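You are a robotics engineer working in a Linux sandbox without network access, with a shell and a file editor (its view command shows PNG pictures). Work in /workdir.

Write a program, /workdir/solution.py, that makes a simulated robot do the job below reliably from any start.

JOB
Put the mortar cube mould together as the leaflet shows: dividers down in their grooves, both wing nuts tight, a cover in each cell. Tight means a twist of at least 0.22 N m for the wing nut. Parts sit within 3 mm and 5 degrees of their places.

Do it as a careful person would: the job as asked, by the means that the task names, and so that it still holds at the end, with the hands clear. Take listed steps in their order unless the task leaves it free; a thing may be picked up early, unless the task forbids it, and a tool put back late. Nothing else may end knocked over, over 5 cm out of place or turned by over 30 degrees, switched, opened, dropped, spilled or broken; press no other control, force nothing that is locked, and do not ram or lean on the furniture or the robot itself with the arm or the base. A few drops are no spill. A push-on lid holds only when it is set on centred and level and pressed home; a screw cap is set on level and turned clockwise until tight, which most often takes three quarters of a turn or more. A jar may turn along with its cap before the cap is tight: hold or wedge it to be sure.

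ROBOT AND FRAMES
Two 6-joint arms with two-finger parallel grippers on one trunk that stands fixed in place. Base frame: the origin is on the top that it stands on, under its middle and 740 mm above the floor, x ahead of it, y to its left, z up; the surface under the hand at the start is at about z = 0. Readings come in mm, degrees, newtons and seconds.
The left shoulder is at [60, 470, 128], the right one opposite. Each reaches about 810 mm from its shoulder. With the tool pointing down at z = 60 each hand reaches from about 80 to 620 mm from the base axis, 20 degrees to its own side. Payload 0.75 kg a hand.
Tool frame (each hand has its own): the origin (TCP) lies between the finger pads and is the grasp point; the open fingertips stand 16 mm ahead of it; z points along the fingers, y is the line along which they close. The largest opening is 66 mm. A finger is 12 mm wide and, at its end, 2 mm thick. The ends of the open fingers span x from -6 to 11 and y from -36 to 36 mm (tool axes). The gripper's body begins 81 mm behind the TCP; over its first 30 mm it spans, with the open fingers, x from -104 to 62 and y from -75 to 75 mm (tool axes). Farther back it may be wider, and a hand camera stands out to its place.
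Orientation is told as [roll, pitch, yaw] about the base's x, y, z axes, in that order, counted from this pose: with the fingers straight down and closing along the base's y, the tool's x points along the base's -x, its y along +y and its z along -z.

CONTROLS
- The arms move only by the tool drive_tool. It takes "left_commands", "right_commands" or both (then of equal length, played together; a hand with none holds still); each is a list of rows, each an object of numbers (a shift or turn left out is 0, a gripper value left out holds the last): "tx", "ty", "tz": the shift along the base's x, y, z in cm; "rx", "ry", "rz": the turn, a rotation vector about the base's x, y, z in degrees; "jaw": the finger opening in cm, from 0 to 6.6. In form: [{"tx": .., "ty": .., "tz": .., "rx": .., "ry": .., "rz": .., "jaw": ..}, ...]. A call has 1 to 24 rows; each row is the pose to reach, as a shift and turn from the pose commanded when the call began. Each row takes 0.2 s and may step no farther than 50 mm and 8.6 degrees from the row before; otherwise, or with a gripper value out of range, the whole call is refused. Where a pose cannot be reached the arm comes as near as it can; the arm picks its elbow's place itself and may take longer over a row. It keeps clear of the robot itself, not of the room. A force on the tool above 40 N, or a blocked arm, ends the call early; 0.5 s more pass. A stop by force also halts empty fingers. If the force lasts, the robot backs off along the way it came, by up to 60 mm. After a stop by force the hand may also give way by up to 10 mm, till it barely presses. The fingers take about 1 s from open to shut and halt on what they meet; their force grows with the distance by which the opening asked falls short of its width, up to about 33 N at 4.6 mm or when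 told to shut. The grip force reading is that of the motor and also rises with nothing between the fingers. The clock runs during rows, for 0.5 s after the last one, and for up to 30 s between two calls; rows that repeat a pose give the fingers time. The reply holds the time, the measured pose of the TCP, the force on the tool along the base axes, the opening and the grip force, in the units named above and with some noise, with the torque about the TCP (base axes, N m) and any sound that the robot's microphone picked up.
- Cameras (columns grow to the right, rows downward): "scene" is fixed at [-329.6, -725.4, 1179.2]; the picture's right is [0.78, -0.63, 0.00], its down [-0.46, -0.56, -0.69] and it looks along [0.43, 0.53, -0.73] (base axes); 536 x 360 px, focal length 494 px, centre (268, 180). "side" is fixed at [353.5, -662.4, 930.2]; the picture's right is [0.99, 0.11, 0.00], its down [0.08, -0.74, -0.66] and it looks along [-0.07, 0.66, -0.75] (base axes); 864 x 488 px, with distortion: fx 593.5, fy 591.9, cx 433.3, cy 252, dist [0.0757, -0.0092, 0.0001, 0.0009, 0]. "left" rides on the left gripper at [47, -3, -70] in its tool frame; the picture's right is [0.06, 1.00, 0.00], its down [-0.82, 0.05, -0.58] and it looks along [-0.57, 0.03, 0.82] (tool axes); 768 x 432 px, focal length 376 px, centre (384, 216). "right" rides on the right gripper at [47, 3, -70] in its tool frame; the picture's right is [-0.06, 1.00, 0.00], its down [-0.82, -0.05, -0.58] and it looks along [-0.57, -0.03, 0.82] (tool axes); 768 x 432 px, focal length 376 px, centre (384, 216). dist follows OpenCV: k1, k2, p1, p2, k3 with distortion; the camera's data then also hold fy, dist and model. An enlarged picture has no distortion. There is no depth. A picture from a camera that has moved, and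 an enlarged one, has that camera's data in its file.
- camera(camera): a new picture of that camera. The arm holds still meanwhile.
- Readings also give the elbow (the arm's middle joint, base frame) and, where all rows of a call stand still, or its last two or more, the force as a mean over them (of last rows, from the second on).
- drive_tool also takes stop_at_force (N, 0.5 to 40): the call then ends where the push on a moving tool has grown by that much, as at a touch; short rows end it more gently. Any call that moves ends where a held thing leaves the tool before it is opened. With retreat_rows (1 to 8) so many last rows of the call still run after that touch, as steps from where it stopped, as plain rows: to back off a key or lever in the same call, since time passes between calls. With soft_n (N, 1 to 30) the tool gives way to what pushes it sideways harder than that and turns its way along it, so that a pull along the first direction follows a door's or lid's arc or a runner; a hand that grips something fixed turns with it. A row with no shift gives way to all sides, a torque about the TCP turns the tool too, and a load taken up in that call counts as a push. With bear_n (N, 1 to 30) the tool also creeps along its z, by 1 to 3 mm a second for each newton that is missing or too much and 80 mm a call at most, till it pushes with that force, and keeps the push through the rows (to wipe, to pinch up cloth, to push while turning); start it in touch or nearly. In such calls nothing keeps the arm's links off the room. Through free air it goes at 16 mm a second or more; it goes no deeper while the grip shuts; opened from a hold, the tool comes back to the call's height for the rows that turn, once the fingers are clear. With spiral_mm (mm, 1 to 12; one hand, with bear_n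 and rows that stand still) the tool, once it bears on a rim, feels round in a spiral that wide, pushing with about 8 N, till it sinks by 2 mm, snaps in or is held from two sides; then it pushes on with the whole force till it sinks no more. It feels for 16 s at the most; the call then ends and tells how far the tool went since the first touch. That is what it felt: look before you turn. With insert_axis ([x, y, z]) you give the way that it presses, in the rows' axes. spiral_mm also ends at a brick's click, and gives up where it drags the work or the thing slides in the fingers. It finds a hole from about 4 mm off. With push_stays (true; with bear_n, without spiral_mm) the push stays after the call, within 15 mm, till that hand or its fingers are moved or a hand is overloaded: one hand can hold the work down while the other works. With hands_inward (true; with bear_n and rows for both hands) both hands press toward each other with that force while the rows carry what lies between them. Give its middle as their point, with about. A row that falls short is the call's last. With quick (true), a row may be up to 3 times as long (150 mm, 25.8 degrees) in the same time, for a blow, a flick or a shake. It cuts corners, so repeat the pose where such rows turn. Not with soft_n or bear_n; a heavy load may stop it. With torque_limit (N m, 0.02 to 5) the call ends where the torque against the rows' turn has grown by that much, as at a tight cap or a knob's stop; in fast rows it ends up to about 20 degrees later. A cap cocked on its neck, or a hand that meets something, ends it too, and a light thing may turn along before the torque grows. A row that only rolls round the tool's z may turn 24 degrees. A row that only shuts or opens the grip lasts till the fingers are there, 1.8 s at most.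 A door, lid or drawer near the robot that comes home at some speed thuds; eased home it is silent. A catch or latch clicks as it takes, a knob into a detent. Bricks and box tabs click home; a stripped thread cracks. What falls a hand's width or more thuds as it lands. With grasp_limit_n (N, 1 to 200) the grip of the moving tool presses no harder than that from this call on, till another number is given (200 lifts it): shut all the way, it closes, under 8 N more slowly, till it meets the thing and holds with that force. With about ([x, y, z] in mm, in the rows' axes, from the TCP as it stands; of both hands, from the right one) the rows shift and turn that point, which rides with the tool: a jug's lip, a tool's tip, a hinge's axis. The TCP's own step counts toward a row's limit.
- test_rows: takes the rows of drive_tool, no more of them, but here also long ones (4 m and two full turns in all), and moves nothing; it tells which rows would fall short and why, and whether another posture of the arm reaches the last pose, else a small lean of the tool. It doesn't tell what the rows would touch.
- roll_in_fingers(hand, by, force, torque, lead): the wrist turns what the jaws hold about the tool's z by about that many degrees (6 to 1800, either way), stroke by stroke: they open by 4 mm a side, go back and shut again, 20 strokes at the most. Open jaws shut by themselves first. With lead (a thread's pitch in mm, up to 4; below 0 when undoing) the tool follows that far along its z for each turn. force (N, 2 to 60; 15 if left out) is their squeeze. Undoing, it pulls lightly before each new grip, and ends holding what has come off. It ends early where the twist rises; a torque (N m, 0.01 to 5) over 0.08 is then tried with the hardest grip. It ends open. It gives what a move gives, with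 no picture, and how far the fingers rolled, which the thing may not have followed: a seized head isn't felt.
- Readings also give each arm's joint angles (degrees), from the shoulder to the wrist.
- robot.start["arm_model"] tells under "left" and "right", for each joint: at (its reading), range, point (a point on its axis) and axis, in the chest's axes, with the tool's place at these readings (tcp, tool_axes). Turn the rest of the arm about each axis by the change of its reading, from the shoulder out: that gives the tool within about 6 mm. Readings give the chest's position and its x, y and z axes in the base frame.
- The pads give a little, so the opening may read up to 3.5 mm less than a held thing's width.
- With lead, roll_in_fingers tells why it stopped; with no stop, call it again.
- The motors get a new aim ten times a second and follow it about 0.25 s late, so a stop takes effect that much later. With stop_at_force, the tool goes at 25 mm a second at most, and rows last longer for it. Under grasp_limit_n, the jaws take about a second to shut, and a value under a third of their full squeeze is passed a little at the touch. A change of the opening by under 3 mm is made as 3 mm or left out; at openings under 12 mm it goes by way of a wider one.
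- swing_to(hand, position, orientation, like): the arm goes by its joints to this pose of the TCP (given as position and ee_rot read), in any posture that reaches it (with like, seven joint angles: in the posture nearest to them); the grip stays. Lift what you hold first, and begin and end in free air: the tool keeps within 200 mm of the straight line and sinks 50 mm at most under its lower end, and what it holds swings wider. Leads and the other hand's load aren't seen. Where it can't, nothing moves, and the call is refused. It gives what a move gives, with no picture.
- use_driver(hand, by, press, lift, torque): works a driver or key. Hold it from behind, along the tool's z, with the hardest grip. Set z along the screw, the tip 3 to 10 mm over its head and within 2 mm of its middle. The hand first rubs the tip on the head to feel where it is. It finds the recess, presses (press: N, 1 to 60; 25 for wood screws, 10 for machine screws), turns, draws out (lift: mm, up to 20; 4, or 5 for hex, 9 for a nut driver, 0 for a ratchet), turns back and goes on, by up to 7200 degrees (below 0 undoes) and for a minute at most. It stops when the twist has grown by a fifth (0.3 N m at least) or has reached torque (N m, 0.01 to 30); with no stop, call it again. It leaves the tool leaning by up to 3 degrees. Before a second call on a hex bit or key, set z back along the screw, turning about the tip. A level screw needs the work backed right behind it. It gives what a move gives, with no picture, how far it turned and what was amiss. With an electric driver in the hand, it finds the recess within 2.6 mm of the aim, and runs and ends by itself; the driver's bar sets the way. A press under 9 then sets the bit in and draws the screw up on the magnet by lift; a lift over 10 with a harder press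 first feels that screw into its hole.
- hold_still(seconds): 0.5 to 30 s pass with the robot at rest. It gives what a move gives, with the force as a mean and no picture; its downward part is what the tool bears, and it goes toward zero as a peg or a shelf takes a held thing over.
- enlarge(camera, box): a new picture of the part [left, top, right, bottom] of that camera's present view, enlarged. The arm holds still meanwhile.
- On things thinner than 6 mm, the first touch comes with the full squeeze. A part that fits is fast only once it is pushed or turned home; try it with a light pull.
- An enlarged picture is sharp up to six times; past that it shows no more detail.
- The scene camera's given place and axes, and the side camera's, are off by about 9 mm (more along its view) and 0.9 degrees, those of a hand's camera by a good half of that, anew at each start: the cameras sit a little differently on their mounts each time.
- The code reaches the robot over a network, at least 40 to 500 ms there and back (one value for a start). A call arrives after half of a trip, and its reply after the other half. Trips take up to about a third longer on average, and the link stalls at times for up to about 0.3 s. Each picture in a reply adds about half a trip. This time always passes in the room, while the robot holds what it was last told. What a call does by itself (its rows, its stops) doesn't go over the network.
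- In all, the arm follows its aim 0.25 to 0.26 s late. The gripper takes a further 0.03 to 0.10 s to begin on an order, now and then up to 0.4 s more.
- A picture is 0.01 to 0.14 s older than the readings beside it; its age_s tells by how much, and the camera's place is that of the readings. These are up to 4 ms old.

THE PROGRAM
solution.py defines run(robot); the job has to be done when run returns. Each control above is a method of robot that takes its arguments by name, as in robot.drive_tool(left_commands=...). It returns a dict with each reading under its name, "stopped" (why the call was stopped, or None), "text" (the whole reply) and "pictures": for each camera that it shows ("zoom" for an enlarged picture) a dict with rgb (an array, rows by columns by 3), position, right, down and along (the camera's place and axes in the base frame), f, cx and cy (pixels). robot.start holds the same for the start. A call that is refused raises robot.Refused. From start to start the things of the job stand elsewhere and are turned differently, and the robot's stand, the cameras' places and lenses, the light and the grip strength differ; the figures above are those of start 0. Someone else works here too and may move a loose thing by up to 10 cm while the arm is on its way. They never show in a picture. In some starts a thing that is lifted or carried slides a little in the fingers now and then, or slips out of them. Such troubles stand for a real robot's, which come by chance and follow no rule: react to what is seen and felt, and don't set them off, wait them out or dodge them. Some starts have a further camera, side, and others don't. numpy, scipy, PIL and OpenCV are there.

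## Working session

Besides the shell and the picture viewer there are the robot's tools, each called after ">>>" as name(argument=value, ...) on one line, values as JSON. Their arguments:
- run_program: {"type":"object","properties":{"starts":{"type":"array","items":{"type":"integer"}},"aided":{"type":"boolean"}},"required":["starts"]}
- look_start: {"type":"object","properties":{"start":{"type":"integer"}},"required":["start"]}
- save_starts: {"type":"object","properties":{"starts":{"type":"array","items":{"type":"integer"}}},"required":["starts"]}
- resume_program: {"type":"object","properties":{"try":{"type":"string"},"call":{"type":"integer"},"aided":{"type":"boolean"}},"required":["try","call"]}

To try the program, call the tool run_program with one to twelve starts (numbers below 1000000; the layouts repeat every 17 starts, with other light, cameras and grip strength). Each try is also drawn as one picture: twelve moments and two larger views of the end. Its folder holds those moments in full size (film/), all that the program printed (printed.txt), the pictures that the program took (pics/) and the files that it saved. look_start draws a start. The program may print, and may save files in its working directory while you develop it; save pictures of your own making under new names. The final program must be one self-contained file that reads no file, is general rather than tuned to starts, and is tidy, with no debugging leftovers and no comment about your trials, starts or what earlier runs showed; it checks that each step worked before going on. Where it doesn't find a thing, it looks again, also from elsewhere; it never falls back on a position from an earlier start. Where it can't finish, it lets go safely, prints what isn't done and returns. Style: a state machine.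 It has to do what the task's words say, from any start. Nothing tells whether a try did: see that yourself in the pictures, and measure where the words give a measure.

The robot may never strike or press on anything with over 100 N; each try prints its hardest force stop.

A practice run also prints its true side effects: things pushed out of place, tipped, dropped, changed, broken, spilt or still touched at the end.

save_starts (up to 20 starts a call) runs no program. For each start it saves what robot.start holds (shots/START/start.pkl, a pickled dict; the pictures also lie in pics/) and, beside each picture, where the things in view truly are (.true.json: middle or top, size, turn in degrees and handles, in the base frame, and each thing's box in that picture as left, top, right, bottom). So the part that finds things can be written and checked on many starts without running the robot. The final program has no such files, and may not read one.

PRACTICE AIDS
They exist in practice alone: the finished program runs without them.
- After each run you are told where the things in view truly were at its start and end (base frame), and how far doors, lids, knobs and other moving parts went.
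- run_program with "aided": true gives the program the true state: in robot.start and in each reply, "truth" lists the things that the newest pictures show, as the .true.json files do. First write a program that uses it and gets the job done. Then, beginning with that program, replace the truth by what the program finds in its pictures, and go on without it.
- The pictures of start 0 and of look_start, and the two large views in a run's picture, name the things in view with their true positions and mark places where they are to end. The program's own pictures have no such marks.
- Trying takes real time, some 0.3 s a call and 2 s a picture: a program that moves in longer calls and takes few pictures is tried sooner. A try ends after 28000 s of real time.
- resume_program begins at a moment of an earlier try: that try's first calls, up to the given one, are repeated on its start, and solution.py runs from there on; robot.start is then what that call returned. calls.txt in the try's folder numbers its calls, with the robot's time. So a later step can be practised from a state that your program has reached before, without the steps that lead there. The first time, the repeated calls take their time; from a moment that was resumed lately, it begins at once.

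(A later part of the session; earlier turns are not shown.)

```bash
cd /workdir && cat src/c_vision.py src/c_vision_find.py
```

```text
# ---------------------------------------------------------------- fitting shapes to pictures


class Pose:
    """A rigid transform that a fit may change; sigma is its doubt in its own axes (mm, degrees)."""

    def __init__(self, T, sigma):
        self.expect(T, sigma)

    def expect(self, T, sigma):
        self.T, self.prior = T.copy(), T.copy()
        sigma = np.asarray(sigma, float)
        self.sigma = np.repeat(sigma, 3) if len(sigma) == 2 else sigma
        self.spread = np.diag(self.sigma ** 2)

    @property
    def doubt(self):
        return np.sqrt(np.diag(self.spread))


def flatly(shift, twist):
    """The doubt of a thing that stands on something level."""
    return np.array([shift, shift, 0, 0, 0, twist])


def chained(chain):
    T = np.eye(4)
    for link in chain:
        T = T @ (link.T if isinstance(link, Pose) else link)
    return T


class Body:
    """A shape at the end of a chain of transforms."""

    def __init__(self, shape, *chain):
        self.shape, self.chain = shape, chain

    @property
    def T(self):
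        return chained(self.chain)

    @property
    def middle(self):
        return carry(self.T, self.shape.middle)

    def distance(self, other):
        return min(a.shape.distance(carry(inv(a.T) @ b.T, b.shape.skin)) for a, b in ((self, other), (other, self)))


def paints(rgb):
    """How much each colour looks like each kind of surface, from 0 to 1."""
    r, g, b = np.moveaxis(np.asarray(rgb, np.float32) + 3, -1, 0)
    warm, yellow, blue = np.log(r / g), np.log(g / b), np.log(b / r)

    def above(value, limit, width):
        return np.clip((value - limit) / width + 0.5, 0, 1)

    return {
        "orange": above(warm, 0.52, 0.2) * above(yellow, 0.25, 0.2),
        "brass": above(yellow, 0.55, 0.3) * above(-warm, -0.52, 0.2),
        "wood": above(-blue, 0.3, 0.2) * above(-warm, -0.55, 0.2),
        "blue": above(blue, 0.3, 0.2),
        "grey": above(-np.abs(blue), -0.45, 0.2),
        "dark": above(-np.abs(blue), -0.3, 0.2) * above(-g, -130, 60),
        "white": above(-np.abs(blue), -0.45, 0.2) * above(g, 90, 40),
    }


class View:
    """One picture, the chain that leads to its camera, and what stands in it."""

    def __init__(self, picture, *chain):
        rgb = picture["rgb"]
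        self.f, self.centre = picture["f"], np.array([picture["cx"], picture["cy"]]) - 0.5
        if np.any(picture.get("dist", 0)):
            lens = np.array([[self.f, 0, self.centre[0]], [0, picture.get("fy", self.f), self.centre[1]], [0, 0, 1]])
            plain = lens.copy()
            plain[1, 1] = self.f
            rgb = cv2.undistort(rgb, lens, np.asarray(picture["dist"], float), None, plain)
        self.rgb, self.chain = rgb, chain
        self.size = np.array(rgb.shape[1::-1])
        self.bodies, self.screens = [], []
        self._levels = {}

    @property
    def T(self):
        return chained(self.chain)

    def level(self, step):
        """The picture, smoothed for reading it at steps of so many pixels."""
        if step not in self._levels:
            self._levels[step] = cv2.GaussianBlur(self.rgb.astype(np.float32), (0, 0), 0.6 * step)
        return self._levels[step]

    def project(self, points):
        local = carry(inv(self.T), points)
        depth = np.maximum(local[..., 2], 1e-3)
        return self.centre + self.f * local[..., :2] / depth[..., None], depth

    def inside(self, pixels, margin=2):
        return np.all((pixels > margin) & (pixels < self.size - 1 - margin), -1)

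    def hidden(self, points, but=()):
        eye, hidden = self.T[:3, 3], np.zeros(len(points), bool)
        for body in self.bodies + self.screens:
            if body not in but:
                back = inv(body.T)
                hidden |= body.shape.hides(carry(back, points), carry(back, eye))
        return hidden

    def read(self, pixels, step=1):
        pixels = pixels.astype(np.float32)
        return cv2.remap(self.level(step), pixels[..., 0], pixels[..., 1], cv2.INTER_LINEAR,
                         borderMode=cv2.BORDER_REPLICATE)


def camera_frame(picture):
    R = np.array([picture["right"], picture["down"], picture["along"]], float).T
    u, _, v = np.linalg.svd(R)
    return frame(picture["position"], u @ v)


class Edges:
    """The edge samples of one body that one view should show, and what it shows near them."""

    PEAKS = 4

    def __init__(self, view, body, spacing=5.0):
        self.view, self.body = view, body
        T, camera = body.T, view.T
        eye = carry(inv(T), camera[:3, 3])
        s, run = body.shape.edges_for(eye)
        ray = unit(eye - s[:, 0])
        front = np.einsum("nkj,nj->nk", s[:, 2:4], ray) > 0.03
        pixels, depth = view.project(carry(T, s[:, 0]))
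        tangent = view.project(carry(T, s[:, 0] + 0.1 * s[:, 1]))[0] - pixels
        keep = front.any(1) & (depth > 15) & view.inside(pixels) & (norm(np.cross(s[:, 1], ray), axis=1) > 0.2)
        stride = norm(np.diff(pixels, axis=0, prepend=pixels[:1]), axis=1).clip(0, spacing)
        keep &= np.diff(np.floor(np.cumsum(stride) / spacing + 1e-6), prepend=-1) > 0
        index = np.flatnonzero(keep)
        if len(index):
            lifted = s[index, 0] + 0.15 * unit(s[index, 2] + s[index, 3]) + 0.6 * ray[index]
            index = index[~view.hidden(carry(T, lifted))]
        self.index, self.local, self.run = index, s[index, 0], run[index]
        self.pixels, self.scale = pixels[index], view.f / depth[index]
        self.tangent = unit(tangent[index])
        self.normal = self.tangent[:, ::-1] * [-1, 1]
        reach = [np.sum((view.project(carry(T, self.local + 0.1 * s[index, k]))[0] - self.pixels) * self.normal, 1)
                 for k in (4, 5)]
        self.painted = [np.any([front[index, k] & (side * reach[k] > 0) for k in (0, 1)], 0) for side in (-1, 1)]

    def __len__(self):
        return len(self.index)

    def offsets(self):
        """How far each sample has moved across its edge since it was laid out, in pixels."""
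        return np.sum((self.view.project(carry(self.body.T, self.local))[0] - self.pixels) * self.normal, 1)

    def slopes(self, columns, count):
        """Change of those offsets with each free number of the poses."""
        points, camera = carry(self.body.T, self.local), self.view.T
        local = carry(inv(camera), points)
        g = np.c_[self.normal, -np.sum(self.normal * local[:, :2], 1) / local[:, 2]]
        g = (g * (self.view.f / local[:, 2:])) @ camera[:3, :3].T
        J = np.zeros((len(self), count))
        for chain, sign in ((self.body.chain, 1), (self.view.chain, -1)):
            for k, link in enumerate(chain):
                if isinstance(link, Pose) and link in columns:
                    W = chained(chain[:k + 1])
                    block = np.c_[g @ W[:3, :3], np.radians(np.cross(points - W[:3, 3], g) @ W[:3, :3])]
                    J[:, columns[link]] += sign * block[:, link.sigma > 0]
        return J

    def search(self, reach):
        """Find the colour steps within reach pixels across each sample."""
        self.step = step = int(np.clip(2 ** np.ceil(np.log2(max(reach / 24, 1))), 1, 8))
        half = int(reach / step) + 4
        across = np.arange(-half, half + 1) * step
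        line = self.pixels[:, None] + across[:, None] * self.normal[:, None]
        colour = np.mean([self.view.read(line + t * step * self.tangent[:, None], step) for t in (-1.6, 0, 1.6)], 0)
        level = np.sqrt(colour + 10)
        change = np.zeros(colour.shape[:2])
        change[:, 1:-1] = norm(level[:, 2:] - level[:, :-2], axis=2)
        change[~self.view.inside(line, 0)] = 0
        strength = change ** 2 / (change ** 2 + 0.6 ** 2)
        paint = paints(colour)[self.body.shape.paint]
        for side, painted in zip((2, -2), self.painted):
            strength[painted] *= 0.15 + 0.85 * np.roll(paint[painted], side, 1)
        left, right = np.roll(change, 1, 1), np.roll(change, -1, 1)
        strength[(change <= left) | (change < right) | (change < 0.15)] = 0
        strength[:, :2] = strength[:, -2:] = 0
        place = across + step * 0.5 * (right - left) / np.maximum(2 * change - left - right, 1e-6)
        best = np.argsort(-strength * (1 - 0.3 * np.abs(across) / across[-1]), 1)[:, :self.PEAKS]
        self.strength = np.take_along_axis(strength, best, 1)
        self.found = np.where(self.strength > 0, np.take_along_axis(place, best, 1), 1e3)
        self.tolerance = np.hypot(0.7 * step, 0.2 * self.scale)
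        shared = np.bincount(self.run)[self.run]
        self.weight = 1 / ((0.4 * step) ** 2 + shared * ((0.2 * step) ** 2 + (0.08 * self.scale) ** 2))

    def matches(self):
        """For each sample, from 0 to 1, how well the picture shows an edge where it now lies."""
        miss = (self.found - self.offsets()[:, None]) / (1.5 * self.tolerance[:, None])
        return (np.minimum(self.strength * 1.6, 1) * np.exp(-0.5 * miss ** 2)).max(1)


class Fit:
    """Moves the given poses till the edges of the views' bodies lie on the pictures' edges."""

    random = np.random.default_rng(0)

    def __init__(self, views, poses, rounds=3, spacing=5.0, reach=90):
        self.columns, self.count = {}, 0
        for pose in poses:
            free = int(np.sum(pose.sigma > 0))
            self.columns[pose] = slice(self.count, self.count + free)
            self.count += free
        self.sigma = np.concatenate([p.sigma[p.sigma > 0] for p in poses] + [[]])
        spread = np.diag(self.sigma ** 2)
        for k in range(rounds):
            self.edges = [e for v in views for b in v.bodies if len(e := Edges(v, b, spacing))]
            if not self.edges:
                return
            J = [e.slopes(self.columns, self.count) for e in self.edges]
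            doubts = [np.sqrt(np.einsum("ij,ij->i", j @ spread, j)) for j in J]
            for e, doubt in zip(self.edges, doubts):
                e.search(np.clip(2.5 * np.percentile(doubt, 80) + 0.6 * e.scale.mean(), 5, reach))
            if self.count:
                covariance = self._solve(np.vstack(J), np.concatenate(doubts), spread, 24 if k == 0 else 6)
                spread = 0.02 * spread + 9 * covariance
        for pose, columns in self.columns.items():
            pose.spread = np.zeros((6, 6))
            pose.spread[np.ix_(pose.sigma > 0, pose.sigma > 0)] = covariance[columns, columns]

    def _solve(self, J, doubt, spread, tries):
        found, strength, tolerance, weight = (
            np.concatenate([getattr(e, name) for e in self.edges])
            for name in ("found", "strength", "tolerance", "weight"))
        away = np.concatenate([step_between(p.prior, p.T)[p.sigma > 0] for p in self.columns])
        prior = self.sigma ** -2
        worth = 0.25 * np.sqrt(np.minimum(weight * tolerance ** 2, 1))

        def likeness(steps, width):
            miss = (found - (steps @ J.T)[..., None]) / width[:, None]
            return strength * np.exp(-0.5 * np.minimum(miss * miss, 60))

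        def score(steps, width):
            return 4 * likeness(steps, width).max(-1) @ worth - 0.5 * (away + steps) ** 2 @ prior

        def improve(steps, width):
            like = likeness(steps, width)
            total = like.sum(-1)
            aim = (like * found).sum(-1) / np.maximum(total, 1e-12)
            w = weight * (tolerance / width) ** 2 * total / (total + 0.25)
            H = np.array([(J.T * row) @ J for row in w]) + np.diag(prior)
            return np.linalg.solve(H, ((w * aim) @ J - prior * away)[..., None])[..., 0], H

        root = np.linalg.cholesky(spread + 1e-12 * np.eye(self.count))
        draws = self.random.standard_normal((12 * tries, self.count)) @ root.T
        draws = draws[np.argsort(-score(draws, np.hypot(tolerance, 0.3 * doubt)))[:tries]]
        steps = np.vstack([np.zeros(self.count), draws])
        for part in (0.5, 0.35, 0.25, 0.17, 0.11, 0.07, 0.04, 0.02):
            steps = improve(steps, np.hypot(tolerance, part * doubt))[0]
        steps = np.vstack([np.zeros(self.count), steps])
        steps = steps[np.argsort(-score(steps, 1.5 * tolerance))[:3]]
        for part in (1.5, 1.2, 1, 1, 1):
            steps, H = improve(steps, part * tolerance)
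        best = np.argmax(score(steps, tolerance))
        for pose, columns in self.columns.items():
            step = np.zeros(6)
            step[pose.sigma > 0] = steps[best, columns]
            pose.T = nudge(pose.T, step)
        return np.linalg.inv(H[best])

    def support(self, bodies=None):
        """The share of the edges, of all bodies or of these, that the pictures confirm, and their length in mm."""
        chosen = [e for e in self.edges if bodies is None or e.body in bodies]
        if not chosen:
            return 0.0, 0.0
        length = np.concatenate([5 / e.scale for e in chosen])
        return float(np.concatenate([e.matches() for e in chosen]).mean()), float(length.sum())

# ---------------------------------------------------------------- finding things in a picture


class Pattern:
    """The level upper edges of a thing at rest, with a spot of its paint inside each.

    Its members are shapes with their poses; it looks the same after a turn by period degrees.
    """

    MARKS = 70

    def __init__(self, members, period):
        self.members, marks = members, []
        for shape, T in members:
            s = shape.samples @ T[:3, :3].T
            s[:, 0] += T[:3, 3]
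            for face in (0, 1):
                upper = s[(s[:, 2 + face, 2] > 0.4) & (np.abs(s[:, 1, 2]) < 0.4)]
                hidden = [np.any([other.hides(carry(inv(W), upper[:, 0] + Z), carry(inv(W), 5000 * (Z + side)))
                                  for other, W in members], 0) for side in (0 * Z, X, -X, Y, -Y)]
                upper = upper[np.sum(hidden, 0) + hidden[0] < 2]
                marks += [(p, np.degrees(np.arctan2(t[1], t[0])), p + 2.5 * inward, shape.paint)
                          for p, t, inward in upper[:, [0, 1, 4 + face]]]
        self.marks = [marks[k] for k in np.linspace(0, len(marks) - 1, self.MARKS).astype(int)]
        self.radius = max(norm(mark[0][:2]) for mark in self.marks)
        self.yaws = np.linspace(0, period, int(np.radians(period) * self.radius / 4) + 1, endpoint=False)


class Search:
    """Slides patterns over one view, which it lays flat at the height of each edge."""

    CELL, BORDER, WAYS, UNSEEN = 2.0, 135, 12, 30
    # From and to, relative to the table's colour: the logarithms of brightness, red by blue, and red by green.
    TOPS = {"grey": ((0.2, 9), (-0.45, -0.12), (-9, 9)), "dark": ((-9, 0.15), (-0.42, -0.14), (-9, 9)),
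            "blue": ((-9, 9), (-9, -0.48), (-9, 9)), "orange": ((-9, 9), (0.4, 9), (0.24, 9)),
            "brass": ((-9, 9), (0.2, 9), (-9, 0.22)), "wood": ((-9, 9), (0.12, 0.55), (-9, 0.22)),
            "white": ((0.4, 9), (-0.4, 0.05), (-9, 9))}

    def __init__(self, view, low, high):
        self.view, self.low = copy.copy(view), np.array(low, float)
        self.view.screens = []
        self.size = ((np.array(high) - low) / self.CELL).astype(int) + 1
        self.free, self.layers = np.full(view.size[::-1], 255, np.uint8), {}
        for body in view.bodies + view.screens:
            self.cover(body)
        colour, seen = self.flattened(0)
        inner = (slice(self.BORDER, -self.BORDER),) * 2
        self.seen = seen[inner].mean()
        self.table = np.median(np.log(colour[inner][seen[inner]] + 3), 0) if self.seen else np.zeros(3)

    def cover(self, body):
        """Leave out the part of the picture that a known body fills."""
        self.view.screens.append(body)
        for solid in body.shape.solids:
            pixels, depth = self.view.project(carry(body.T, solid.skin(60)))
            if np.sum(depth > 10) > 2:
                cv2.fillConvexPoly(self.free, cv2.convexHull(pixels[depth > 10].astype(np.int32)), 0)
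        self.layers = {}

    def flattened(self, height):
        """The picture as a map of the level at this height, and where that map tells something."""
        view = self.view
        level = np.c_[X * self.CELL, Y * self.CELL, [*(self.low - self.BORDER * self.CELL), height]]
        level[:, 2] -= view.T[:3, 3]
        H = np.c_[X * view.f, Y * view.f, [*view.centre, 1]] @ view.T[:3, :3].T @ level
        size = tuple(map(int, self.size + 2 * self.BORDER))
        colour, free = (cv2.warpPerspective(image, H, size, flags=cv2.INTER_LINEAR | cv2.WARP_INVERSE_MAP)
                        for image in (view.level(1), self.free))
        ahead = H[2, 0] * np.arange(size[0]) + H[2, 1] * np.arange(size[1])[:, None] + H[2, 2] > 20
        return colour, cv2.erode(np.uint8(ahead & (free > 200)), np.ones((3, 3))) > 0

    def layer(self, height, kind):
        """From 0 to 100, over a level: an edge that runs in the way with this number, or this paint."""
        height = 2 * round(height / 2)
        if height not in self.layers:
            colour, seen = self.flattened(height)
            dx, dy = (cv2.Sobel(np.sqrt(colour + 10), -1, *way, scale=0.25) for way in ((1, 0), (0, 1)))
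            xx, xy, yy = (np.einsum("ijk,ijk->ij", a, b) for a, b in ((dx, dx), (dx, dy), (dy, dy)))
            r, g, b = np.moveaxis(np.log(colour + 3) - np.float32(self.table), 2, 0)
            self.layers[height] = dict(seen=seen, slopes=(xx, xy, yy), tints=((r + g + b) / 3, r - b, r - g))
        layers = self.layers[height]
        if kind not in layers:
            if kind in self.TOPS:
                like = np.prod([np.clip(np.minimum(tint - low, high - tint) / 0.1 + 0.5, 0, 1)
                                for tint, (low, high) in zip(layers["tints"], self.TOPS[kind])], 0)
            else:
                (xx, xy, yy), (c, s) = layers["slopes"], map(float, spin(Z, kind * 180 / self.WAYS)[:2, 0])
                across = (s * s * xx - 2 * s * c * xy + c * c * yy) / (xx + yy + 1e-6)
                like = np.square(np.square(np.square(across))) * (xx + yy) / (xx + yy + 0.3)
            like = cv2.dilate(np.uint8(100 * like * layers["seen"]), np.ones((3, 3)))
            layers[kind] = np.maximum(like, np.uint8(self.UNSEEN) * ~layers["seen"]).astype(np.uint16)
        return layers[kind]

    def scores(self, pattern, yaw):
        """For every place: how well the edges agree, times how well the paint does."""
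        R, (width, height) = spin(Z, yaw), self.size
        sums = np.zeros((2, height, width), np.uint16)
        for point, way, spot, paint in pattern.marks:
            for total, p, kind in zip(sums, (point, spot), (round((way + yaw) / 180 * self.WAYS) % self.WAYS, paint)):
                column, row = np.round((R @ p)[:2] / self.CELL).astype(int) + self.BORDER
                total += self.layer(p[2], kind)[row:row + height, column:column + width]
        return cv2.blur(np.float32(sums[0]) * sums[1], (3, 3)) / (100 * pattern.MARKS) ** 2

    def guesses(self, pattern, count):
        """The best few poses of a pattern, with their scores."""
        peaks, chosen = [], []
        for yaw in pattern.yaws:
            scores = self.scores(pattern, yaw)
            for _ in range(4):
                _, score, _, place = cv2.minMaxLoc(scores)
                peaks.append((score, yaw, self.low + self.CELL * np.array(place)))
                cv2.circle(scores, place, 10, 0, -1)
        for score, yaw, place in sorted(peaks, key=lambda peak: -peak[0]):
            if score > 0.35 and all(norm(place - p) > 20 or abs(wrap(yaw - a)) > 25 for _, a, p in chosen):
                chosen.append((score, yaw, place))
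        return [(score, flat(*place, yaw)) for score, yaw, place in chosen[:count]]

    def finds(self, pattern, count):
        """Those guesses that all the edges of the thing bear out, with the weight of their evidence."""
        finds = []
        for score, T in self.guesses(pattern, count):
            pose = Pose(T, flatly(2.5, 130 / pattern.radius * (len(pattern.yaws) > 1)))
            self.view.bodies = [Body(shape, pose, W) for shape, W in pattern.members]
            support, length = Fit([self.view], [pose]).support()
            if support > 0.52 and score * support > 0.34:
                finds.append(((support - 0.5) * length, pose.T))
        return finds
```

```bash
cd /workdir && cat src/d_arm.py
```

```text
# ---------------------------------------------------------------- the arms

UPPER_ARM, FOREARM, HAND = np.array([59.57, 0, 300.04]), 300.0, 199.75
FULL_OPENING = 66.0


class Trouble(Exception):
    """A step did not work out."""


def links(q):
    """From the shoulder: the tool's frame, and a point on each joint's axis with that axis."""
    q = np.moveaxis(q, -1, 0)
    upper = spin(Z, q[0]) @ spin(Y, q[1])
    lower = upper @ spin(Y, q[2])
    rolled = lower @ spin(Z, q[3])
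    R = rolled @ spin(Y, q[4]) @ spin(Z, q[5])
    elbow = upper @ UPPER_ARM
    wrist = elbow + FOREARM * lower[..., 2]
    axes = [Z + 0 * elbow, upper[..., 1], upper[..., 1], lower[..., 2], rolled[..., 1], R[..., 2]]
    return (frame(wrist + HAND * R[..., 2], R),
            np.stack([0 * elbow, 0 * elbow, elbow, wrist, wrist, wrist], -2), np.stack(axes, -2))


def joints_of(T):
    """The joint angles, elbow up, that bring the tool nearest to T, from the shoulder."""
    x, y, z = np.moveaxis(T[..., :3, 3] - HAND * T[..., :3, 2], -1, 0)
    upper = norm(UPPER_ARM)
    cos = np.clip((x * x + y * y + z * z - upper ** 2 - FOREARM ** 2) / (2 * upper * FOREARM), -1, 1)
    bend, crank = np.arccos(cos), np.arctan2(UPPER_ARM[0], UPPER_ARM[2])
    lean = np.arctan2(np.hypot(x, y), z) - np.arctan2(FOREARM * np.sin(bend), upper + FOREARM * cos)
    waist, shoulder, elbow = np.degrees([np.arctan2(y, x), lean - crank, bend + crank])
    M = spin(Y, -shoulder - elbow) @ spin(Z, -waist) @ T[..., :3, :3]
    wrist = np.degrees([np.arctan2(M[..., 1, 2], M[..., 0, 2]), np.arccos(np.clip(M[..., 2, 2], -1, 1)),
                        np.arctan2(M[..., 2, 1], -M[..., 2, 0])])
    return np.stack([waist, shoulder, elbow, *wrist], -1)


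def torques(q, load=0.0):
    """What the arm's weight and a load at the tool put on each joint, in N m."""
    T, points, axes = links(q)
    elbow, wrist = points[..., 2, :], points[..., 3, :]
    total = np.zeros(np.shape(q))
    for weight, middle, count in ((7.8, 0.65 * elbow, 2), (7.4, 0.45 * elbow + 0.55 * wrist, 3),
                                  (7.8, T[..., :3, :] @ [-12, 0, -115, 1], 6), (load, T[..., :3, 3], 6)):
        lever = middle[..., None, :] - points
        total[..., :count] += weight * (lever[..., 0] * axes[..., 1] - lever[..., 1] * axes[..., 0])[..., :count] / 1000
    return total


class Calibration:
    """Where a hand truly is for given joint readings, learnt from its camera's pictures.

    Its numbers: the joints' offsets, their give under weight, the shoulder's pose, the tool's pose.
    """

    SIGMA = np.r_[[3] * 6, 0, [0.2] * 5, 16, 16, 7, [0.4] * 3, [1.5] * 3, [0.4] * 3]
    FLOOR = np.diag(np.repeat([0.4, 0.1], 3) ** 2)

    def __init__(self, shoulder):
        self.shoulder, self.sightings = shoulder, []
        self.errors, self.spread = np.zeros(24), np.eye(24)

    @property
    def ready(self):
        return len(self.sightings) >= 4

    @property
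    def shift(self):
        """How far the robot stands from where the frame of the pictures has it."""
        return (self.errors * self.SIGMA)[12:15] * [1, 1, 0]

    def _parts(self, q, load):
        offsets, give, base, tool = np.split(self.errors * self.SIGMA, 4)
        return offsets + give * torques(q, load), nudge(frame(self.shoulder), base), nudge(np.eye(4), tool)

    def pose(self, q, load=0.0):
        bend, base, tool = self._parts(q, load)
        return base @ links(q + bend)[0] @ tool

    def joints(self, T, load=0.0):
        _, base, tool = self._parts(np.zeros(6), 0)
        q = joints_of(inv(base) @ T @ inv(tool))
        return q - self._parts(q - self.errors[:6] * self.SIGMA[:6], load)[0]

    def slopes(self, q):
        T, points, axes = links(q + self._parts(q, 0)[0])
        p, R = T[:3, 3], T[:3, :3]

        def turning(points, axes):
            return np.c_[np.radians(np.cross(axes, p - points)) @ R, axes @ R].T

        joints = turning(points, axes)
        shifts = np.r_[R.T, np.zeros((3, 3))]
        return np.c_[joints, joints * torques(q), shifts, turning(0, np.eye(3)), np.eye(6)] * self.SIGMA

    def doubt(self, q):
        J = self.slopes(q)
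        return np.sqrt(np.diag(J @ self.spread @ J.T + self.FLOOR))

    def learn(self, q, hand):
        self.sightings.append((q, hand.T, np.linalg.inv(hand.spread + self.FLOOR)))
        for _ in range(3 if len(self.sightings) < 8 else 1):
            H, pull = np.eye(24), -self.errors
            for q, T, weight in self.sightings:
                J, miss = self.slopes(q), step_between(self.pose(q), T)
                if len(self.sightings) > 5:
                    weight = weight / (1 + miss @ weight @ miss / 30)
                H, pull = H + J.T @ weight @ J, pull + J.T @ weight @ miss
            self.spread = np.linalg.inv(H)
            self.errors = self.errors + self.spread @ pull


class Arm:
    """One arm. Its joints stick till their aim is a band ahead, so every move aims that much beyond."""

    LOW, HIGH = np.array([-75, -30, 26, -160, 15, -168]), np.array([63, 67, 160, 160, 122, 168])
    STIFFNESS = np.array([4.0, 2.1, 3.0, 0.7, 1.4, 0.4])
    JOINT_STEP = np.array([4.0, 4.0, 4.5, 7.0, 6.0, 7.5])

    def __init__(self, robot, name):
        self.robot, self.name, self.side = robot, name, 1 if name == "left" else -1
        self.shoulder = np.array([60.0, 470.0 * self.side, 128.0])
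        self.calibration = Calibration(self.shoulder)
        self.low, self.high = self.LOW.copy(), self.HIGH.copy()
        self.low[0], self.high[0] = sorted([self.side * self.LOW[0], self.side * self.HIGH[0]])
        self.parked = np.array([-5.0, -10, 90, 0, 100, 0] if name == "left" else [-45.0, 20, 75, 0, 85, 0])
        self.offset, self.hand = np.eye(4), Pose(np.eye(4), (1, 1))
        self.held, self.jaw = None, FULL_OPENING
        self.wait()
        self.aim = self.q - self.sag(self.q)
        camera = camera_frame(robot.camera(camera=name)["pictures"][name])
        self.mount = Pose(inv(shifted(links(self.q)[0], self.shoulder)) @ camera, (3.5, 3.5, 5, 0.35, 0.35, 0.35))

    def find_camera(self):
        """Learn how the hand's camera sits from the fingers in its pictures."""
        views = []
        for jaw in (36, 10, FULL_OPENING):
            self.grip(jaw)
            views.append(View(self.robot.camera(camera=self.name)["pictures"][self.name], self.mount))
            views[-1].bodies = gripper(np.eye(4), self.gap)[:2]
        if Fit(views, [self.mount], rounds=4).support()[0] < 0.6:
            self.mount.T = self.mount.prior
            raise Trouble("the %s camera does not show the fingers" % self.name)

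    def read(self, reply):
        R = Rotation.from_euler("xyz", reply[self.name + "_ee_rot"], degrees=True).as_matrix() @ DOWN
        self.q = joints_of(frame(reply[self.name + "_position"] - self.shoulder, R))
        self.gap, self.stopped = reply[self.name + "_finger_gap"], reply["stopped"]
        self.force, self.torque = np.array(reply[self.name + "_force"]), np.array(reply[self.name + "_torque"])
        self.hand.T = self.T

    @property
    def load(self):
        return self.held.shape.weight if self.held else 0.0

    @property
    def twist(self):
        """The torque against a roll that turns clockwise as the hand sees it, in N m."""
        return -self.torque @ self.T[:3, 2]

    def pose_at(self, q):
        T = self.calibration.pose(q, self.load)
        return frame(T[..., :3, 3] + self.offset[:3, 3], self.offset[:3, :3] @ T[..., :3, :3])

    @property
    def T(self):
        return self.pose_at(self.q)

    def limbs(self):
        ends = links(self.q)[1][1:4] + self.shoulder
        across = spin(Z, self.q[0]) @ Y
        return [Body(LIMB, frame(a, np.c_[np.cross(across, unit(b - a)), across, unit(b - a)]))
                for a, b in zip(ends, ends[1:])]

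    def seen_at(self, T):
        """Take T as the hand's true pose, here and nearby."""
        model = self.calibration.pose(self.q, self.load)
        self.offset, self.hand.T = frame(T[:3, 3] - model[:3, 3], T[:3, :3] @ model[:3, :3].T), T

    def joints(self, T):
        plain = frame(T[..., :3, 3] - self.offset[:3, 3], self.offset[:3, :3].T @ T[..., :3, :3])
        return self.calibration.joints(plain, self.load)

    def room(self, q):
        """How many degrees the joint nearest to its limit has left."""
        return np.minimum(q - self.low, self.high - q).min(-1)

    def band(self, q):
        return np.array([0.12, 0.35 + 0.1 * abs(torques(q, self.load)[1]), 0.42, 0.18, 0.23, 0.17])

    def sag(self, q):
        weight = torques(q)
        return (torques(q, self.load) - weight) / self.STIFFNESS + weight * [0, 0.2, 0.1, 0, 0, 0]

    def rows(self, aims, **more):
        """The rows of one call that lead through these joint aims."""
        start, turned, rows = links(self.aim)[0], np.zeros(3), []
        for T in links(np.array(aims))[0]:
            short = turn_of(T[:3, :3] @ start[:3, :3].T)
            turned = min(short, short - 360 * unit(short), key=lambda vector: norm(vector - turned))
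            values = np.r_[(T[:3, 3] - start[:3, 3]) / 10, turned]
            rows.append(dict(zip(("tx", "ty", "tz", "rx", "ry", "rz"), map(float, values)), **more))
        return {self.name + "_commands": rows}

    def send(self, aims, jaw=None, expect_stop=False, **options):
        """Play joint aims, one for each row or more where a step is too long. False after an expected stop."""
        steps, last = [], self.aim
        for aim in aims:
            step = step_between(links(last)[0], links(aim)[0])
            count = int(max(norm(step[:3]) / 47, norm(step[3:]) / 8.2)) + 1
            steps += list(np.linspace(last, aim, count + 1)[1:])
            last = aim
        self.jaw = self.jaw if jaw is None else jaw
        for first in range(0, len(steps), 24):
            call = steps[first:first + 24]
            self.read(self.robot.drive_tool(**self.rows(call, jaw=self.jaw / 10), **options))
            self.aim = self.q - self.sag(self.q) if self.stopped else call[-1]
            if self.stopped and not expect_stop:
                raise Trouble("the %s hand was stopped: %s" % (self.name, self.stopped))
            if self.stopped:
                return False
        return True

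    def reaches(self, hands):
        """Whether the robot itself finds these poses, in turn, in reach and clear of its body."""
        goals = self.joints(np.array(hands))
        above = goals[0] + [0, -15, 0, 0, 15, 0]
        lead = np.linspace(self.aim, above.clip(self.low, self.high), 15)[1:]
        verdict = self.robot.test_rows(**self.rows([*lead, *goals])).get(self.name + " hand would fall short", "")
        return all(int(row) <= len(lead) for row in re.findall(r"\d+", verdict.split("(")[0]))

    def follow(self, path, jaw=None, relax=True, free=True, **options):
        """Move through joint angles, one set for each row.

        With relax the joints end unstrained. A free move is one that touches nothing:
        what it falls short by is then put down to the model and not to a push.
        """
        path = np.array([self.q, *path])
        moving = np.ptp(path, axis=0) > 0.04
        ways = np.sign(np.diff(path, axis=0)) * moving
        ways = np.vstack([ways[:1], ways])
        aims = [q - self.sag(q) + way * self.band(q) for q, way in zip(path, ways)]
        aims += [aims[-1], path[-1] - self.sag(path[-1])] if relax else []
        before = self.q
        if self.send(aims, jaw, **options) and free:
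            band, neutral = self.band(self.q), self.q - self.sag(self.q)
            slid = (ways[-1] * (self.q - before) > 0.3) | (np.ptp(path, axis=0) > 3)
            self.aim = neutral + np.where(slid, 0 if relax else ways[-1] * band,
                                          np.clip(self.aim - neutral, -band, band))

    @staticmethod
    def eased(count):
        """Shares of a way for about so many rows at full speed, with a gentle start and end."""
        steps = np.ones(int(np.ceil(count)))
        steps = np.r_[0.5, steps, 0.55, 0.2] if count > 1.5 else steps if count > 0 else np.ones(1)
        return np.cumsum(steps) / steps.sum()

    def line(self, T, speed=100.0):
        """Joint angles along the straight way to T, at a speed in mm a second."""
        start = self.T
        step = step_between(start, T)
        count = max(norm(step[:3]) / (0.2 * speed), np.max(np.abs(self.joints(T) - self.q) / self.JOINT_STEP))
        return [self.joints(nudge(start, share * step)) for share in self.eased(count)]

    def slide(self, T, speed=100.0, **how):
        self.follow(self.line(T, speed), **how)

    def miss(self, T):
        """How far the hand is from T: the shift along the base's axes and the turn in degrees."""
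        now = self.T
        return T[:3, 3] - now[:3, 3], norm(turn_of(T[:3, :3] @ now[:3, :3].T))

    def settle(self, T, within=1.0, tries=4):
        for _ in range(tries):
            shift, twist = self.miss(T)
            if norm(shift) < within and twist < 0.4 + 0.3 * within:
                break
            self.slide(T, 40)

    def relax(self):
        """Stop pushing."""
        self.send([self.q - self.sag(self.q)])

    def grip(self, jaw):
        """Open or shut the fingers where the hand is."""
        self.send([self.aim], jaw)

    def grips(self, width):
        """Whether the shut fingers have something of about this width between them."""
        return max(width - 5, 1.5) < self.gap < width + 4

    def wait(self, seconds=0.5):
        self.read(self.robot.hold_still(seconds=seconds))


def finger_skin(gap):
    return np.vstack([shape.skin + Y * side * gap / 2 for side, shape in FINGERS.items()])


def gripper(hand, gap):
    return [Body(shape, hand, frame(Y * side * gap / 2)) for side, shape in FINGERS.items()] + [Body(PALM, hand)]
```

```bash
cd /workdir && cat src/e_bench.py
```

```text
# ---------------------------------------------------------------- what stands on the bench


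class Part(Body):
    """A thing at its pose on the table, on another thing or in a hand; rest tells which way up it lies.

    A lost part keeps the pose where it was last thought to be.
    """

    def __init__(self, shape):
        self.shape, self.pose = shape, Pose(UPRIGHT, (0, 0))
        self.put(frame(X * 5000), (0, 0))
        self.lost, self.seat = True, None

    def put(self, T, sigma, on=None, rest=UPRIGHT):
        """T is told in the base frame; on is the pose that carries it from now on."""
        self.on, self.rest = on, rest
        self.pose.expect((inv(on.T) if on else np.eye(4)) @ T @ inv(rest), sigma)
        self.chain = (on, self.pose, rest) if on else (self.pose, rest)

    def lay(self, T, shift, twist):
        """Put it on the table under T, with so many mm and degrees of doubt."""
        T, rest = settled(self.shape, T)
        self.put(T, flatly(shift, twist), rest=rest)
        self.seat = None

    def doubt(self, shift, twist):
        """Its present doubt, but so many mm and degrees at least in the ways that it can move."""
        return np.maximum(self.pose.doubt, np.repeat([shift, twist], 3)) * (self.pose.sigma > 0)


class Terrain:
    """The height of everything on the bench, as maps that are grown by some margins."""

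    CELL, CORNER, SIZE = 1.5, np.array([-120.0, -640.0]), (640, 950)
    MARGINS = np.array([1.5, 4.5, 12.0, 24.0])

    def __init__(self, bodies):
        height, maps, grown = np.full(self.SIZE[::-1], -99, np.float32), [], 0
        for points in sorted((carry(b.T, s.points) for b in bodies for s in b.shape.solids), key=lambda p: p[:, 2].max()):
            outline = cv2.convexHull(((points[:, :2] - self.CORNER) / self.CELL * 16).astype(np.int32))
            cv2.fillConvexPoly(height, outline, float(points[:, 2].max()), shift=4)
        for margin in self.MARGINS:
            across = 2 * round((margin - grown) / self.CELL) + 1
            height, grown = cv2.dilate(height, cv2.getStructuringElement(cv2.MORPH_ELLIPSE, (across, across))), margin
            maps.append(height + 0.8 * margin)
        self.maps = np.stack(maps, -1).reshape(-1, len(maps))

    def room(self, poses, points):
        """For each pose: the widest margin that the points keep from everything, and their least height."""
        shape, margins, lowest = poses.shape[:-2], [], []
        points = np.c_[points, np.ones(len(points))].T.astype(np.float32)
        for some in np.array_split(poses.reshape(-1, 4, 4).astype(np.float32), poses.size // 8000 + 1):
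            x, y, z = np.moveaxis(some[:, :3] @ points, 1, 0)
            column, row = ((((v - corner) / self.CELL + 0.5).astype(np.int32)).clip(0, size - 1)
                           for v, corner, size in zip((x, y), self.CORNER, self.SIZE))
            clear = (z[..., None] > self.maps[row * self.SIZE[0] + column]).all(1)
            margins.append(np.r_[0, self.MARGINS][clear.sum(1)])
            lowest.append(z.min(1))
        return np.concatenate(margins).reshape(shape), np.concatenate(lowest).reshape(shape)

    def hand_room(self, hands, opening):
        """The margins of the fingers and of the palm, with the table counted in."""
        margin, lowest = self.room(hands, finger_skin(opening))
        return margin * (lowest > 0.5), np.minimum(*self.room(hands, PALM.skin))


class Bench:
    """The robot's knowledge of the things around it, and the looks that keep it true."""

    AREA = (30, -380), (680, 620)

    def __init__(self, robot):
        self.robot, self.arms = robot, [Arm(robot, "left"), Arm(robot, "right")]
        self.kit = [Part(shape) for shape, count in KIT.items() for _ in range(count)]
        (self.plate,), (rack,) = self.all(PLATE), self.all(RACK)
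        for divider, x in zip(self.all(DIVIDER), RACK_SLOTS):
            divider.put(rack.T @ flat(x, 0, 0, RACK_FLOOR), (0.5, 1, 0.2, 0.2, 1, 0.5), rack.pose)
        self.leaflet, self.extent = None, np.array([(60.0, -200), (540, 575)])
        self.scene = robot.camera(camera="scene")["pictures"]["scene"]
        self.overhead = Pose(camera_frame(self.scene), (11, 0.7))

    def all(self, shape):
        return [p for p in self.kit if p.shape is shape]

    def group(self, part):
        """A part and what it carries."""
        return [part] + [p for p in self.kit if p.on is part.pose]

    def missing(self):
        """The lost parts, without those that are lost with what carries them."""
        lost = [p for p in self.kit if p.lost]
        return [p for p in lost if not any(p.on is other.pose for other in lost)]

    def mark(self, part, lost):
        for member in self.group(part):
            member.lost = lost
        if not lost:
            self.take_in(part)

    def take_in(self, body):
        """Count the table as free up to where this body stands."""
        points = np.vstack([self.extent, carry(body.T, body.shape.points)[:, :2]])
        self.extent = np.array([points.min(0), points.max(0)])

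    def fixtures(self):
        shift = np.mean([arm.calibration.shift for arm in self.arms], 0)
        return [Body(STAND, frame(shift))] + [self.leaflet] * bool(self.leaflet)

    def borders(self):
        """What may stand beyond the kit: the room's walls, and other work to the right."""
        right, (back, left) = self.extent[0, 1] - 18, self.extent[1] + 18
        foot = self.leaflet.T[0, 3] if self.leaflet else back
        blocks = [((-200, left, 0), (1000, 1000, 900)), ((back, -1000, 0), (1000, 1000, 900)),
                  ((150, -1000, 0), (back, right, 60)), ((150, -1000, 0), (back, right - 100, 100)),
                  ((foot, -1000, 0), (1000, right - 60, 300))]
        return [Body(block_shape(low, high), UPRIGHT) for low, high in blocks]

    def terrain(self, but=None):
        away = [but] + [arm.held for arm in self.arms]
        return Terrain([p for p in self.kit if p not in away] + self.fixtures() + self.borders())

    def furnish(self, view, through=None):
        """Tell a view what stands in it; through is the arm whose camera it is."""
        view.bodies, view.screens = list(self.kit), self.fixtures()
        for arm in self.arms:
            hand = gripper(arm.hand, arm.gap)
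            view.screens += hand[:2] if arm is through else hand + arm.limbs()
        return view

    def hand_view(self, arm):
        return self.furnish(View(self.robot.camera(camera=arm.name)["pictures"][arm.name], arm.hand, arm.mount), arm)

    def enlarged(self, low, high):
        return self.robot.enlarge(camera="scene", box=[*map(float, low), *map(float, high)])["pictures"]["zoom"]

    def scene_view(self, point, zoom):
        """An enlarged picture of the scene camera round a point."""
        whole = View(self.scene, self.overhead)
        half = whole.size / zoom / 2
        middle = whole.project(point)[0].clip(half, whole.size - half)
        return self.furnish(View(self.enlarged(middle - half, middle + half), self.overhead))

    def overview(self):
        """All that the scene camera sees, put together from nine enlarged pictures at one exposure."""
        whole = self.robot.camera(camera="scene")["pictures"]["scene"]["rgb"]
        height, width = whole.shape[:2]
        rgb, third = cv2.resize(whole, None, fx=3, fy=3).astype(np.float32), np.array([width, height]) / 3
        for i, j in itertools.product((2, 1, 0), repeat=2):
            tile, patch = self.enlarged(third * (i, j), third * (i + 1, j + 1)), rgb[j * height:, i * width:][:height, :width]
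            patch[:] = tile["rgb"] * np.median((patch + 1) / (tile["rgb"] + 1.0), (0, 1))
        return self.furnish(View(tile | {"rgb": rgb}, self.overhead))

    def find_leaflet(self, view):
        """Find the leaflet on its stand, which is in the way of hands and cameras."""
        self.leaflet = None
        self.furnish(view).bodies = []
        for _, T in Search(view, *self.AREA).guesses(Pattern([(LEAFLET, UPRIGHT)], 360), 1):
            pose = Pose(T, flatly(8, 1))
            view.bodies = [Body(LEAFLET, pose)]
            Fit([view], [pose])
            self.leaflet = Body(LEAFLET, pose.T)
            self.take_in(self.leaflet)
        self.furnish(view)

    def discover(self, view, far=False):
        """Find lost parts in a view. From far off, a place where one was missed counts for nothing."""
        if not self.missing():
            return
        view.bodies = [p for p in self.kit if not p.lost]
        search = Search(view, *self.AREA)
        for shape in KIT:
            wanted = [p for p in self.missing() if p.shape is shape]
            missed, finds = [p.T[:3, 3] for p in wanted if far], []
            for rest in RESTS[shape] if wanted else ():
                members = [(p.shape, rest @ inv(wanted[0].T) @ p.T) for p in self.group(wanted[0])]
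                pattern = Pattern(members, shape.period if rest is UPRIGHT and len(members) == 1 else 360)
                finds += [(weight, T @ rest) for weight, T in search.finds(pattern, len(wanted) + 3)]
            for _, T in sorted(finds, key=lambda find: -find[0]):
                found = Body(shape, T)
                clear = all(found.distance(p) > -2 and norm(found.middle - p.middle) > 15 for p in self.kit if not p.lost)
                if wanted and clear and all(norm(T[:3, 3] - place) > 8 for place in missed):
                    part = min(wanted, key=lambda p: norm(p.T[:3, 3] - T[:3, 3]))
                    wanted.remove(part)
                    part.lay(T, 2.5, 2)
                    self.mark(part, False)
                    for member in self.group(part):
                        search.cover(member)

    def align_scene(self, views, free):
        """Fit the scene camera to the parts, or with free both to each other."""
        parts = [p for p in self.kit if not p.lost]
        loose = [p for p in parts if free and not p.on]
        for part in loose:
            part.lay(part.T, 12, 2)
        for view in views:
            view.bodies = parts
        self.overhead.expect(self.overhead.T, (11, 0.7) if free else (5, 0.3))
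        Fit(views, [self.overhead] + [p.pose for p in loose], rounds=4)
        for part in loose:
            part.lay(part.T, *((0.15, 0.1) if part is self.plate else (2.5, 1.5)))

    def look(self, arm, part=None, doubt=None, scene=False):
        """Fit the hand and the things in sight to new pictures; what they don't bear out counts as lost.

        A part that is asked for may be off by its given doubt or some times more. Gives the hand's view.
        """
        views = [self.hand_view(arm)]
        if scene:
            views.append(self.scene_view(part.middle, 4 if part.shape.radius > 80 else 6))
        shown = [p for p in self.kit if p is part or any(len(Edges(view, p, 12)) > 3 for view in views)]
        known = [p for p in shown if not p.lost]
        before = {p.pose: (p.pose.T, p.doubt(0.15, 0.1)) for p in shown}
        before[arm.hand] = arm.T, 1.5 * arm.calibration.doubt(arm.q) + np.repeat([0.5, 0.1], 3) * (1 + arm.load / 2)
        trials = []
        for more in (0, 1.5, 4):
            for pose, (T, sigma) in before.items():
                pose.expect(T, sigma + more * np.repeat([0.7, 0.15], 3) * (pose is arm.hand))
            if part:
                part.pose.expect(part.pose.T, np.multiply(doubt, 1 + more))
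            fit = Fit(views, list(before), rounds=3 if max(arm.hand.sigma) < 5 and not more else 4)
            shares = [fit.support(bodies)[0] for bodies in [known] + [[part]] * bool(part)]
            trials.append((np.mean(shares) - 0.012 * more, shares[0], {p: fit.support(self.group(p)) for p in shown},
                           {pose: (pose.T, pose.spread) for pose in before}))
            if min(shares) > 0.7 or not known:
                break
        _, share, supports, after = max(trials, key=lambda trial: trial[0])
        for pose, (T, spread) in after.items():
            pose.T, pose.spread = T, spread
        sure, missing = share > 0.5, self.missing()
        for p, (support, length) in supports.items():
            if support < 0.5 or not sure:
                p.pose.expect(*before[p.pose])
            if p is part:
                self.mark(p, support < 0.5)
            elif length > 100 and p in missing and support > 0.65:
                self.mark(p, False)
            elif length > 100 and not p.on and support < 0.3 and arm.calibration.sightings:
                self.mark(p, True)
        hand = arm.hand.T if sure else arm.T
        if sure and not arm.held and arm.hand.doubt[3:].max() < 0.2:
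            arm.calibration.learn(arm.q, arm.hand)
        arm.seen_at(hand)
        return views[0]

    def route(self, arm, goal, jaw=None):
        """Take the hand, and what it holds, to these joint angles over everything in the way."""
        terrain, routes = self.terrain(), []
        points = [finger_skin(max(arm.gap, jaw or 0)), PALM.skin]
        if arm.held:
            points.append(carry(chained(arm.held.chain[1:]), arm.held.shape.skin))

        def room(q):
            margin, lowest = terrain.room(arm.pose_at(q), np.vstack(points))
            return np.minimum(margin, lowest / 2 - 6)

        ends = room(np.array([arm.q, goal]))
        for lift, fold in ((0, 0), (6, 0), (12, 0), (20, 0), (20, 12), (30, 0), (35, 20)):
            high = np.array([0, -lift, fold, 0, lift - fold, 0])
            marks = np.array([arm.q, *np.clip([arm.q + high, goal + high], arm.low, arm.high), goal])
            way = np.r_[0, np.cumsum(np.max(np.abs(np.diff(marks, axis=0)) / arm.JOINT_STEP, 1) + 1e-6)]

            def at(shares):
                return np.array([np.interp(shares * way[-1], way, column) for column in marks.T]).T

            passed = at(np.linspace(0, 1, int(3 * way[-1]) + 3)[1:-1])
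            gone = [np.max(np.abs(passed - q) * [1, 1, 1, 0.5, 0.5, 0.3], 1) for q in (arm.q, goal)]
            wanted = np.min([min(end, 0.4 * end) + degrees - 1 for end, degrees in zip(ends, gone)], 0).clip(max=24)
            routes.append((np.min(room(passed) - wanted), at(arm.eased(way[-1]))))
            if routes[-1][0] >= 0:
                break
        spare, path = max(routes, key=lambda route: route[0])
        if spare < -13:
            raise Trouble("no clear way for the %s hand" % arm.name)
        arm.follow(path, jaw)
        if np.abs(arm.q - goal).max() > 4:
            raise Trouble("the %s hand fell short" % arm.name)

    def park(self, but=None):
        """Take the arms out of each other's way and out of the scene camera's view."""
        for arm in self.arms:
            if arm is not but and np.abs(arm.q - arm.parked).max() > 4:
                self.route(arm, arm.parked)

    def reaches(self, arm, hands):
        self.park(but=arm)
        return arm.reaches(hands)

    def travel(self, arm, T, jaw=None):
        self.park(but=arm)
        self.route(arm, arm.joints(T), jaw)

    def gaze(self, arms, point, roll=0, distance=330):
        """Bring the camera of one of these arms to face a point, and give that arm; None where none can."""
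        terrain = self.terrain()
        for tilt, arm in itertools.product((0, -20, 20, -35, 35), arms):
            x, y, _ = point - arm.shoulder
            R = spin(Z, np.degrees(np.arctan2(y, x))) @ spin(Y, -tilt) @ spin(Z, roll) @ DOWN
            T = frame(point - R @ carry(arm.mount.T, Z * distance), R)
            if arm.room(arm.joints(T)) > 3 and min(terrain.hand_room(T, FULL_OPENING)) >= 24 and self.reaches(arm, [T]):
                self.travel(arm, T, FULL_OPENING)
                return arm
```

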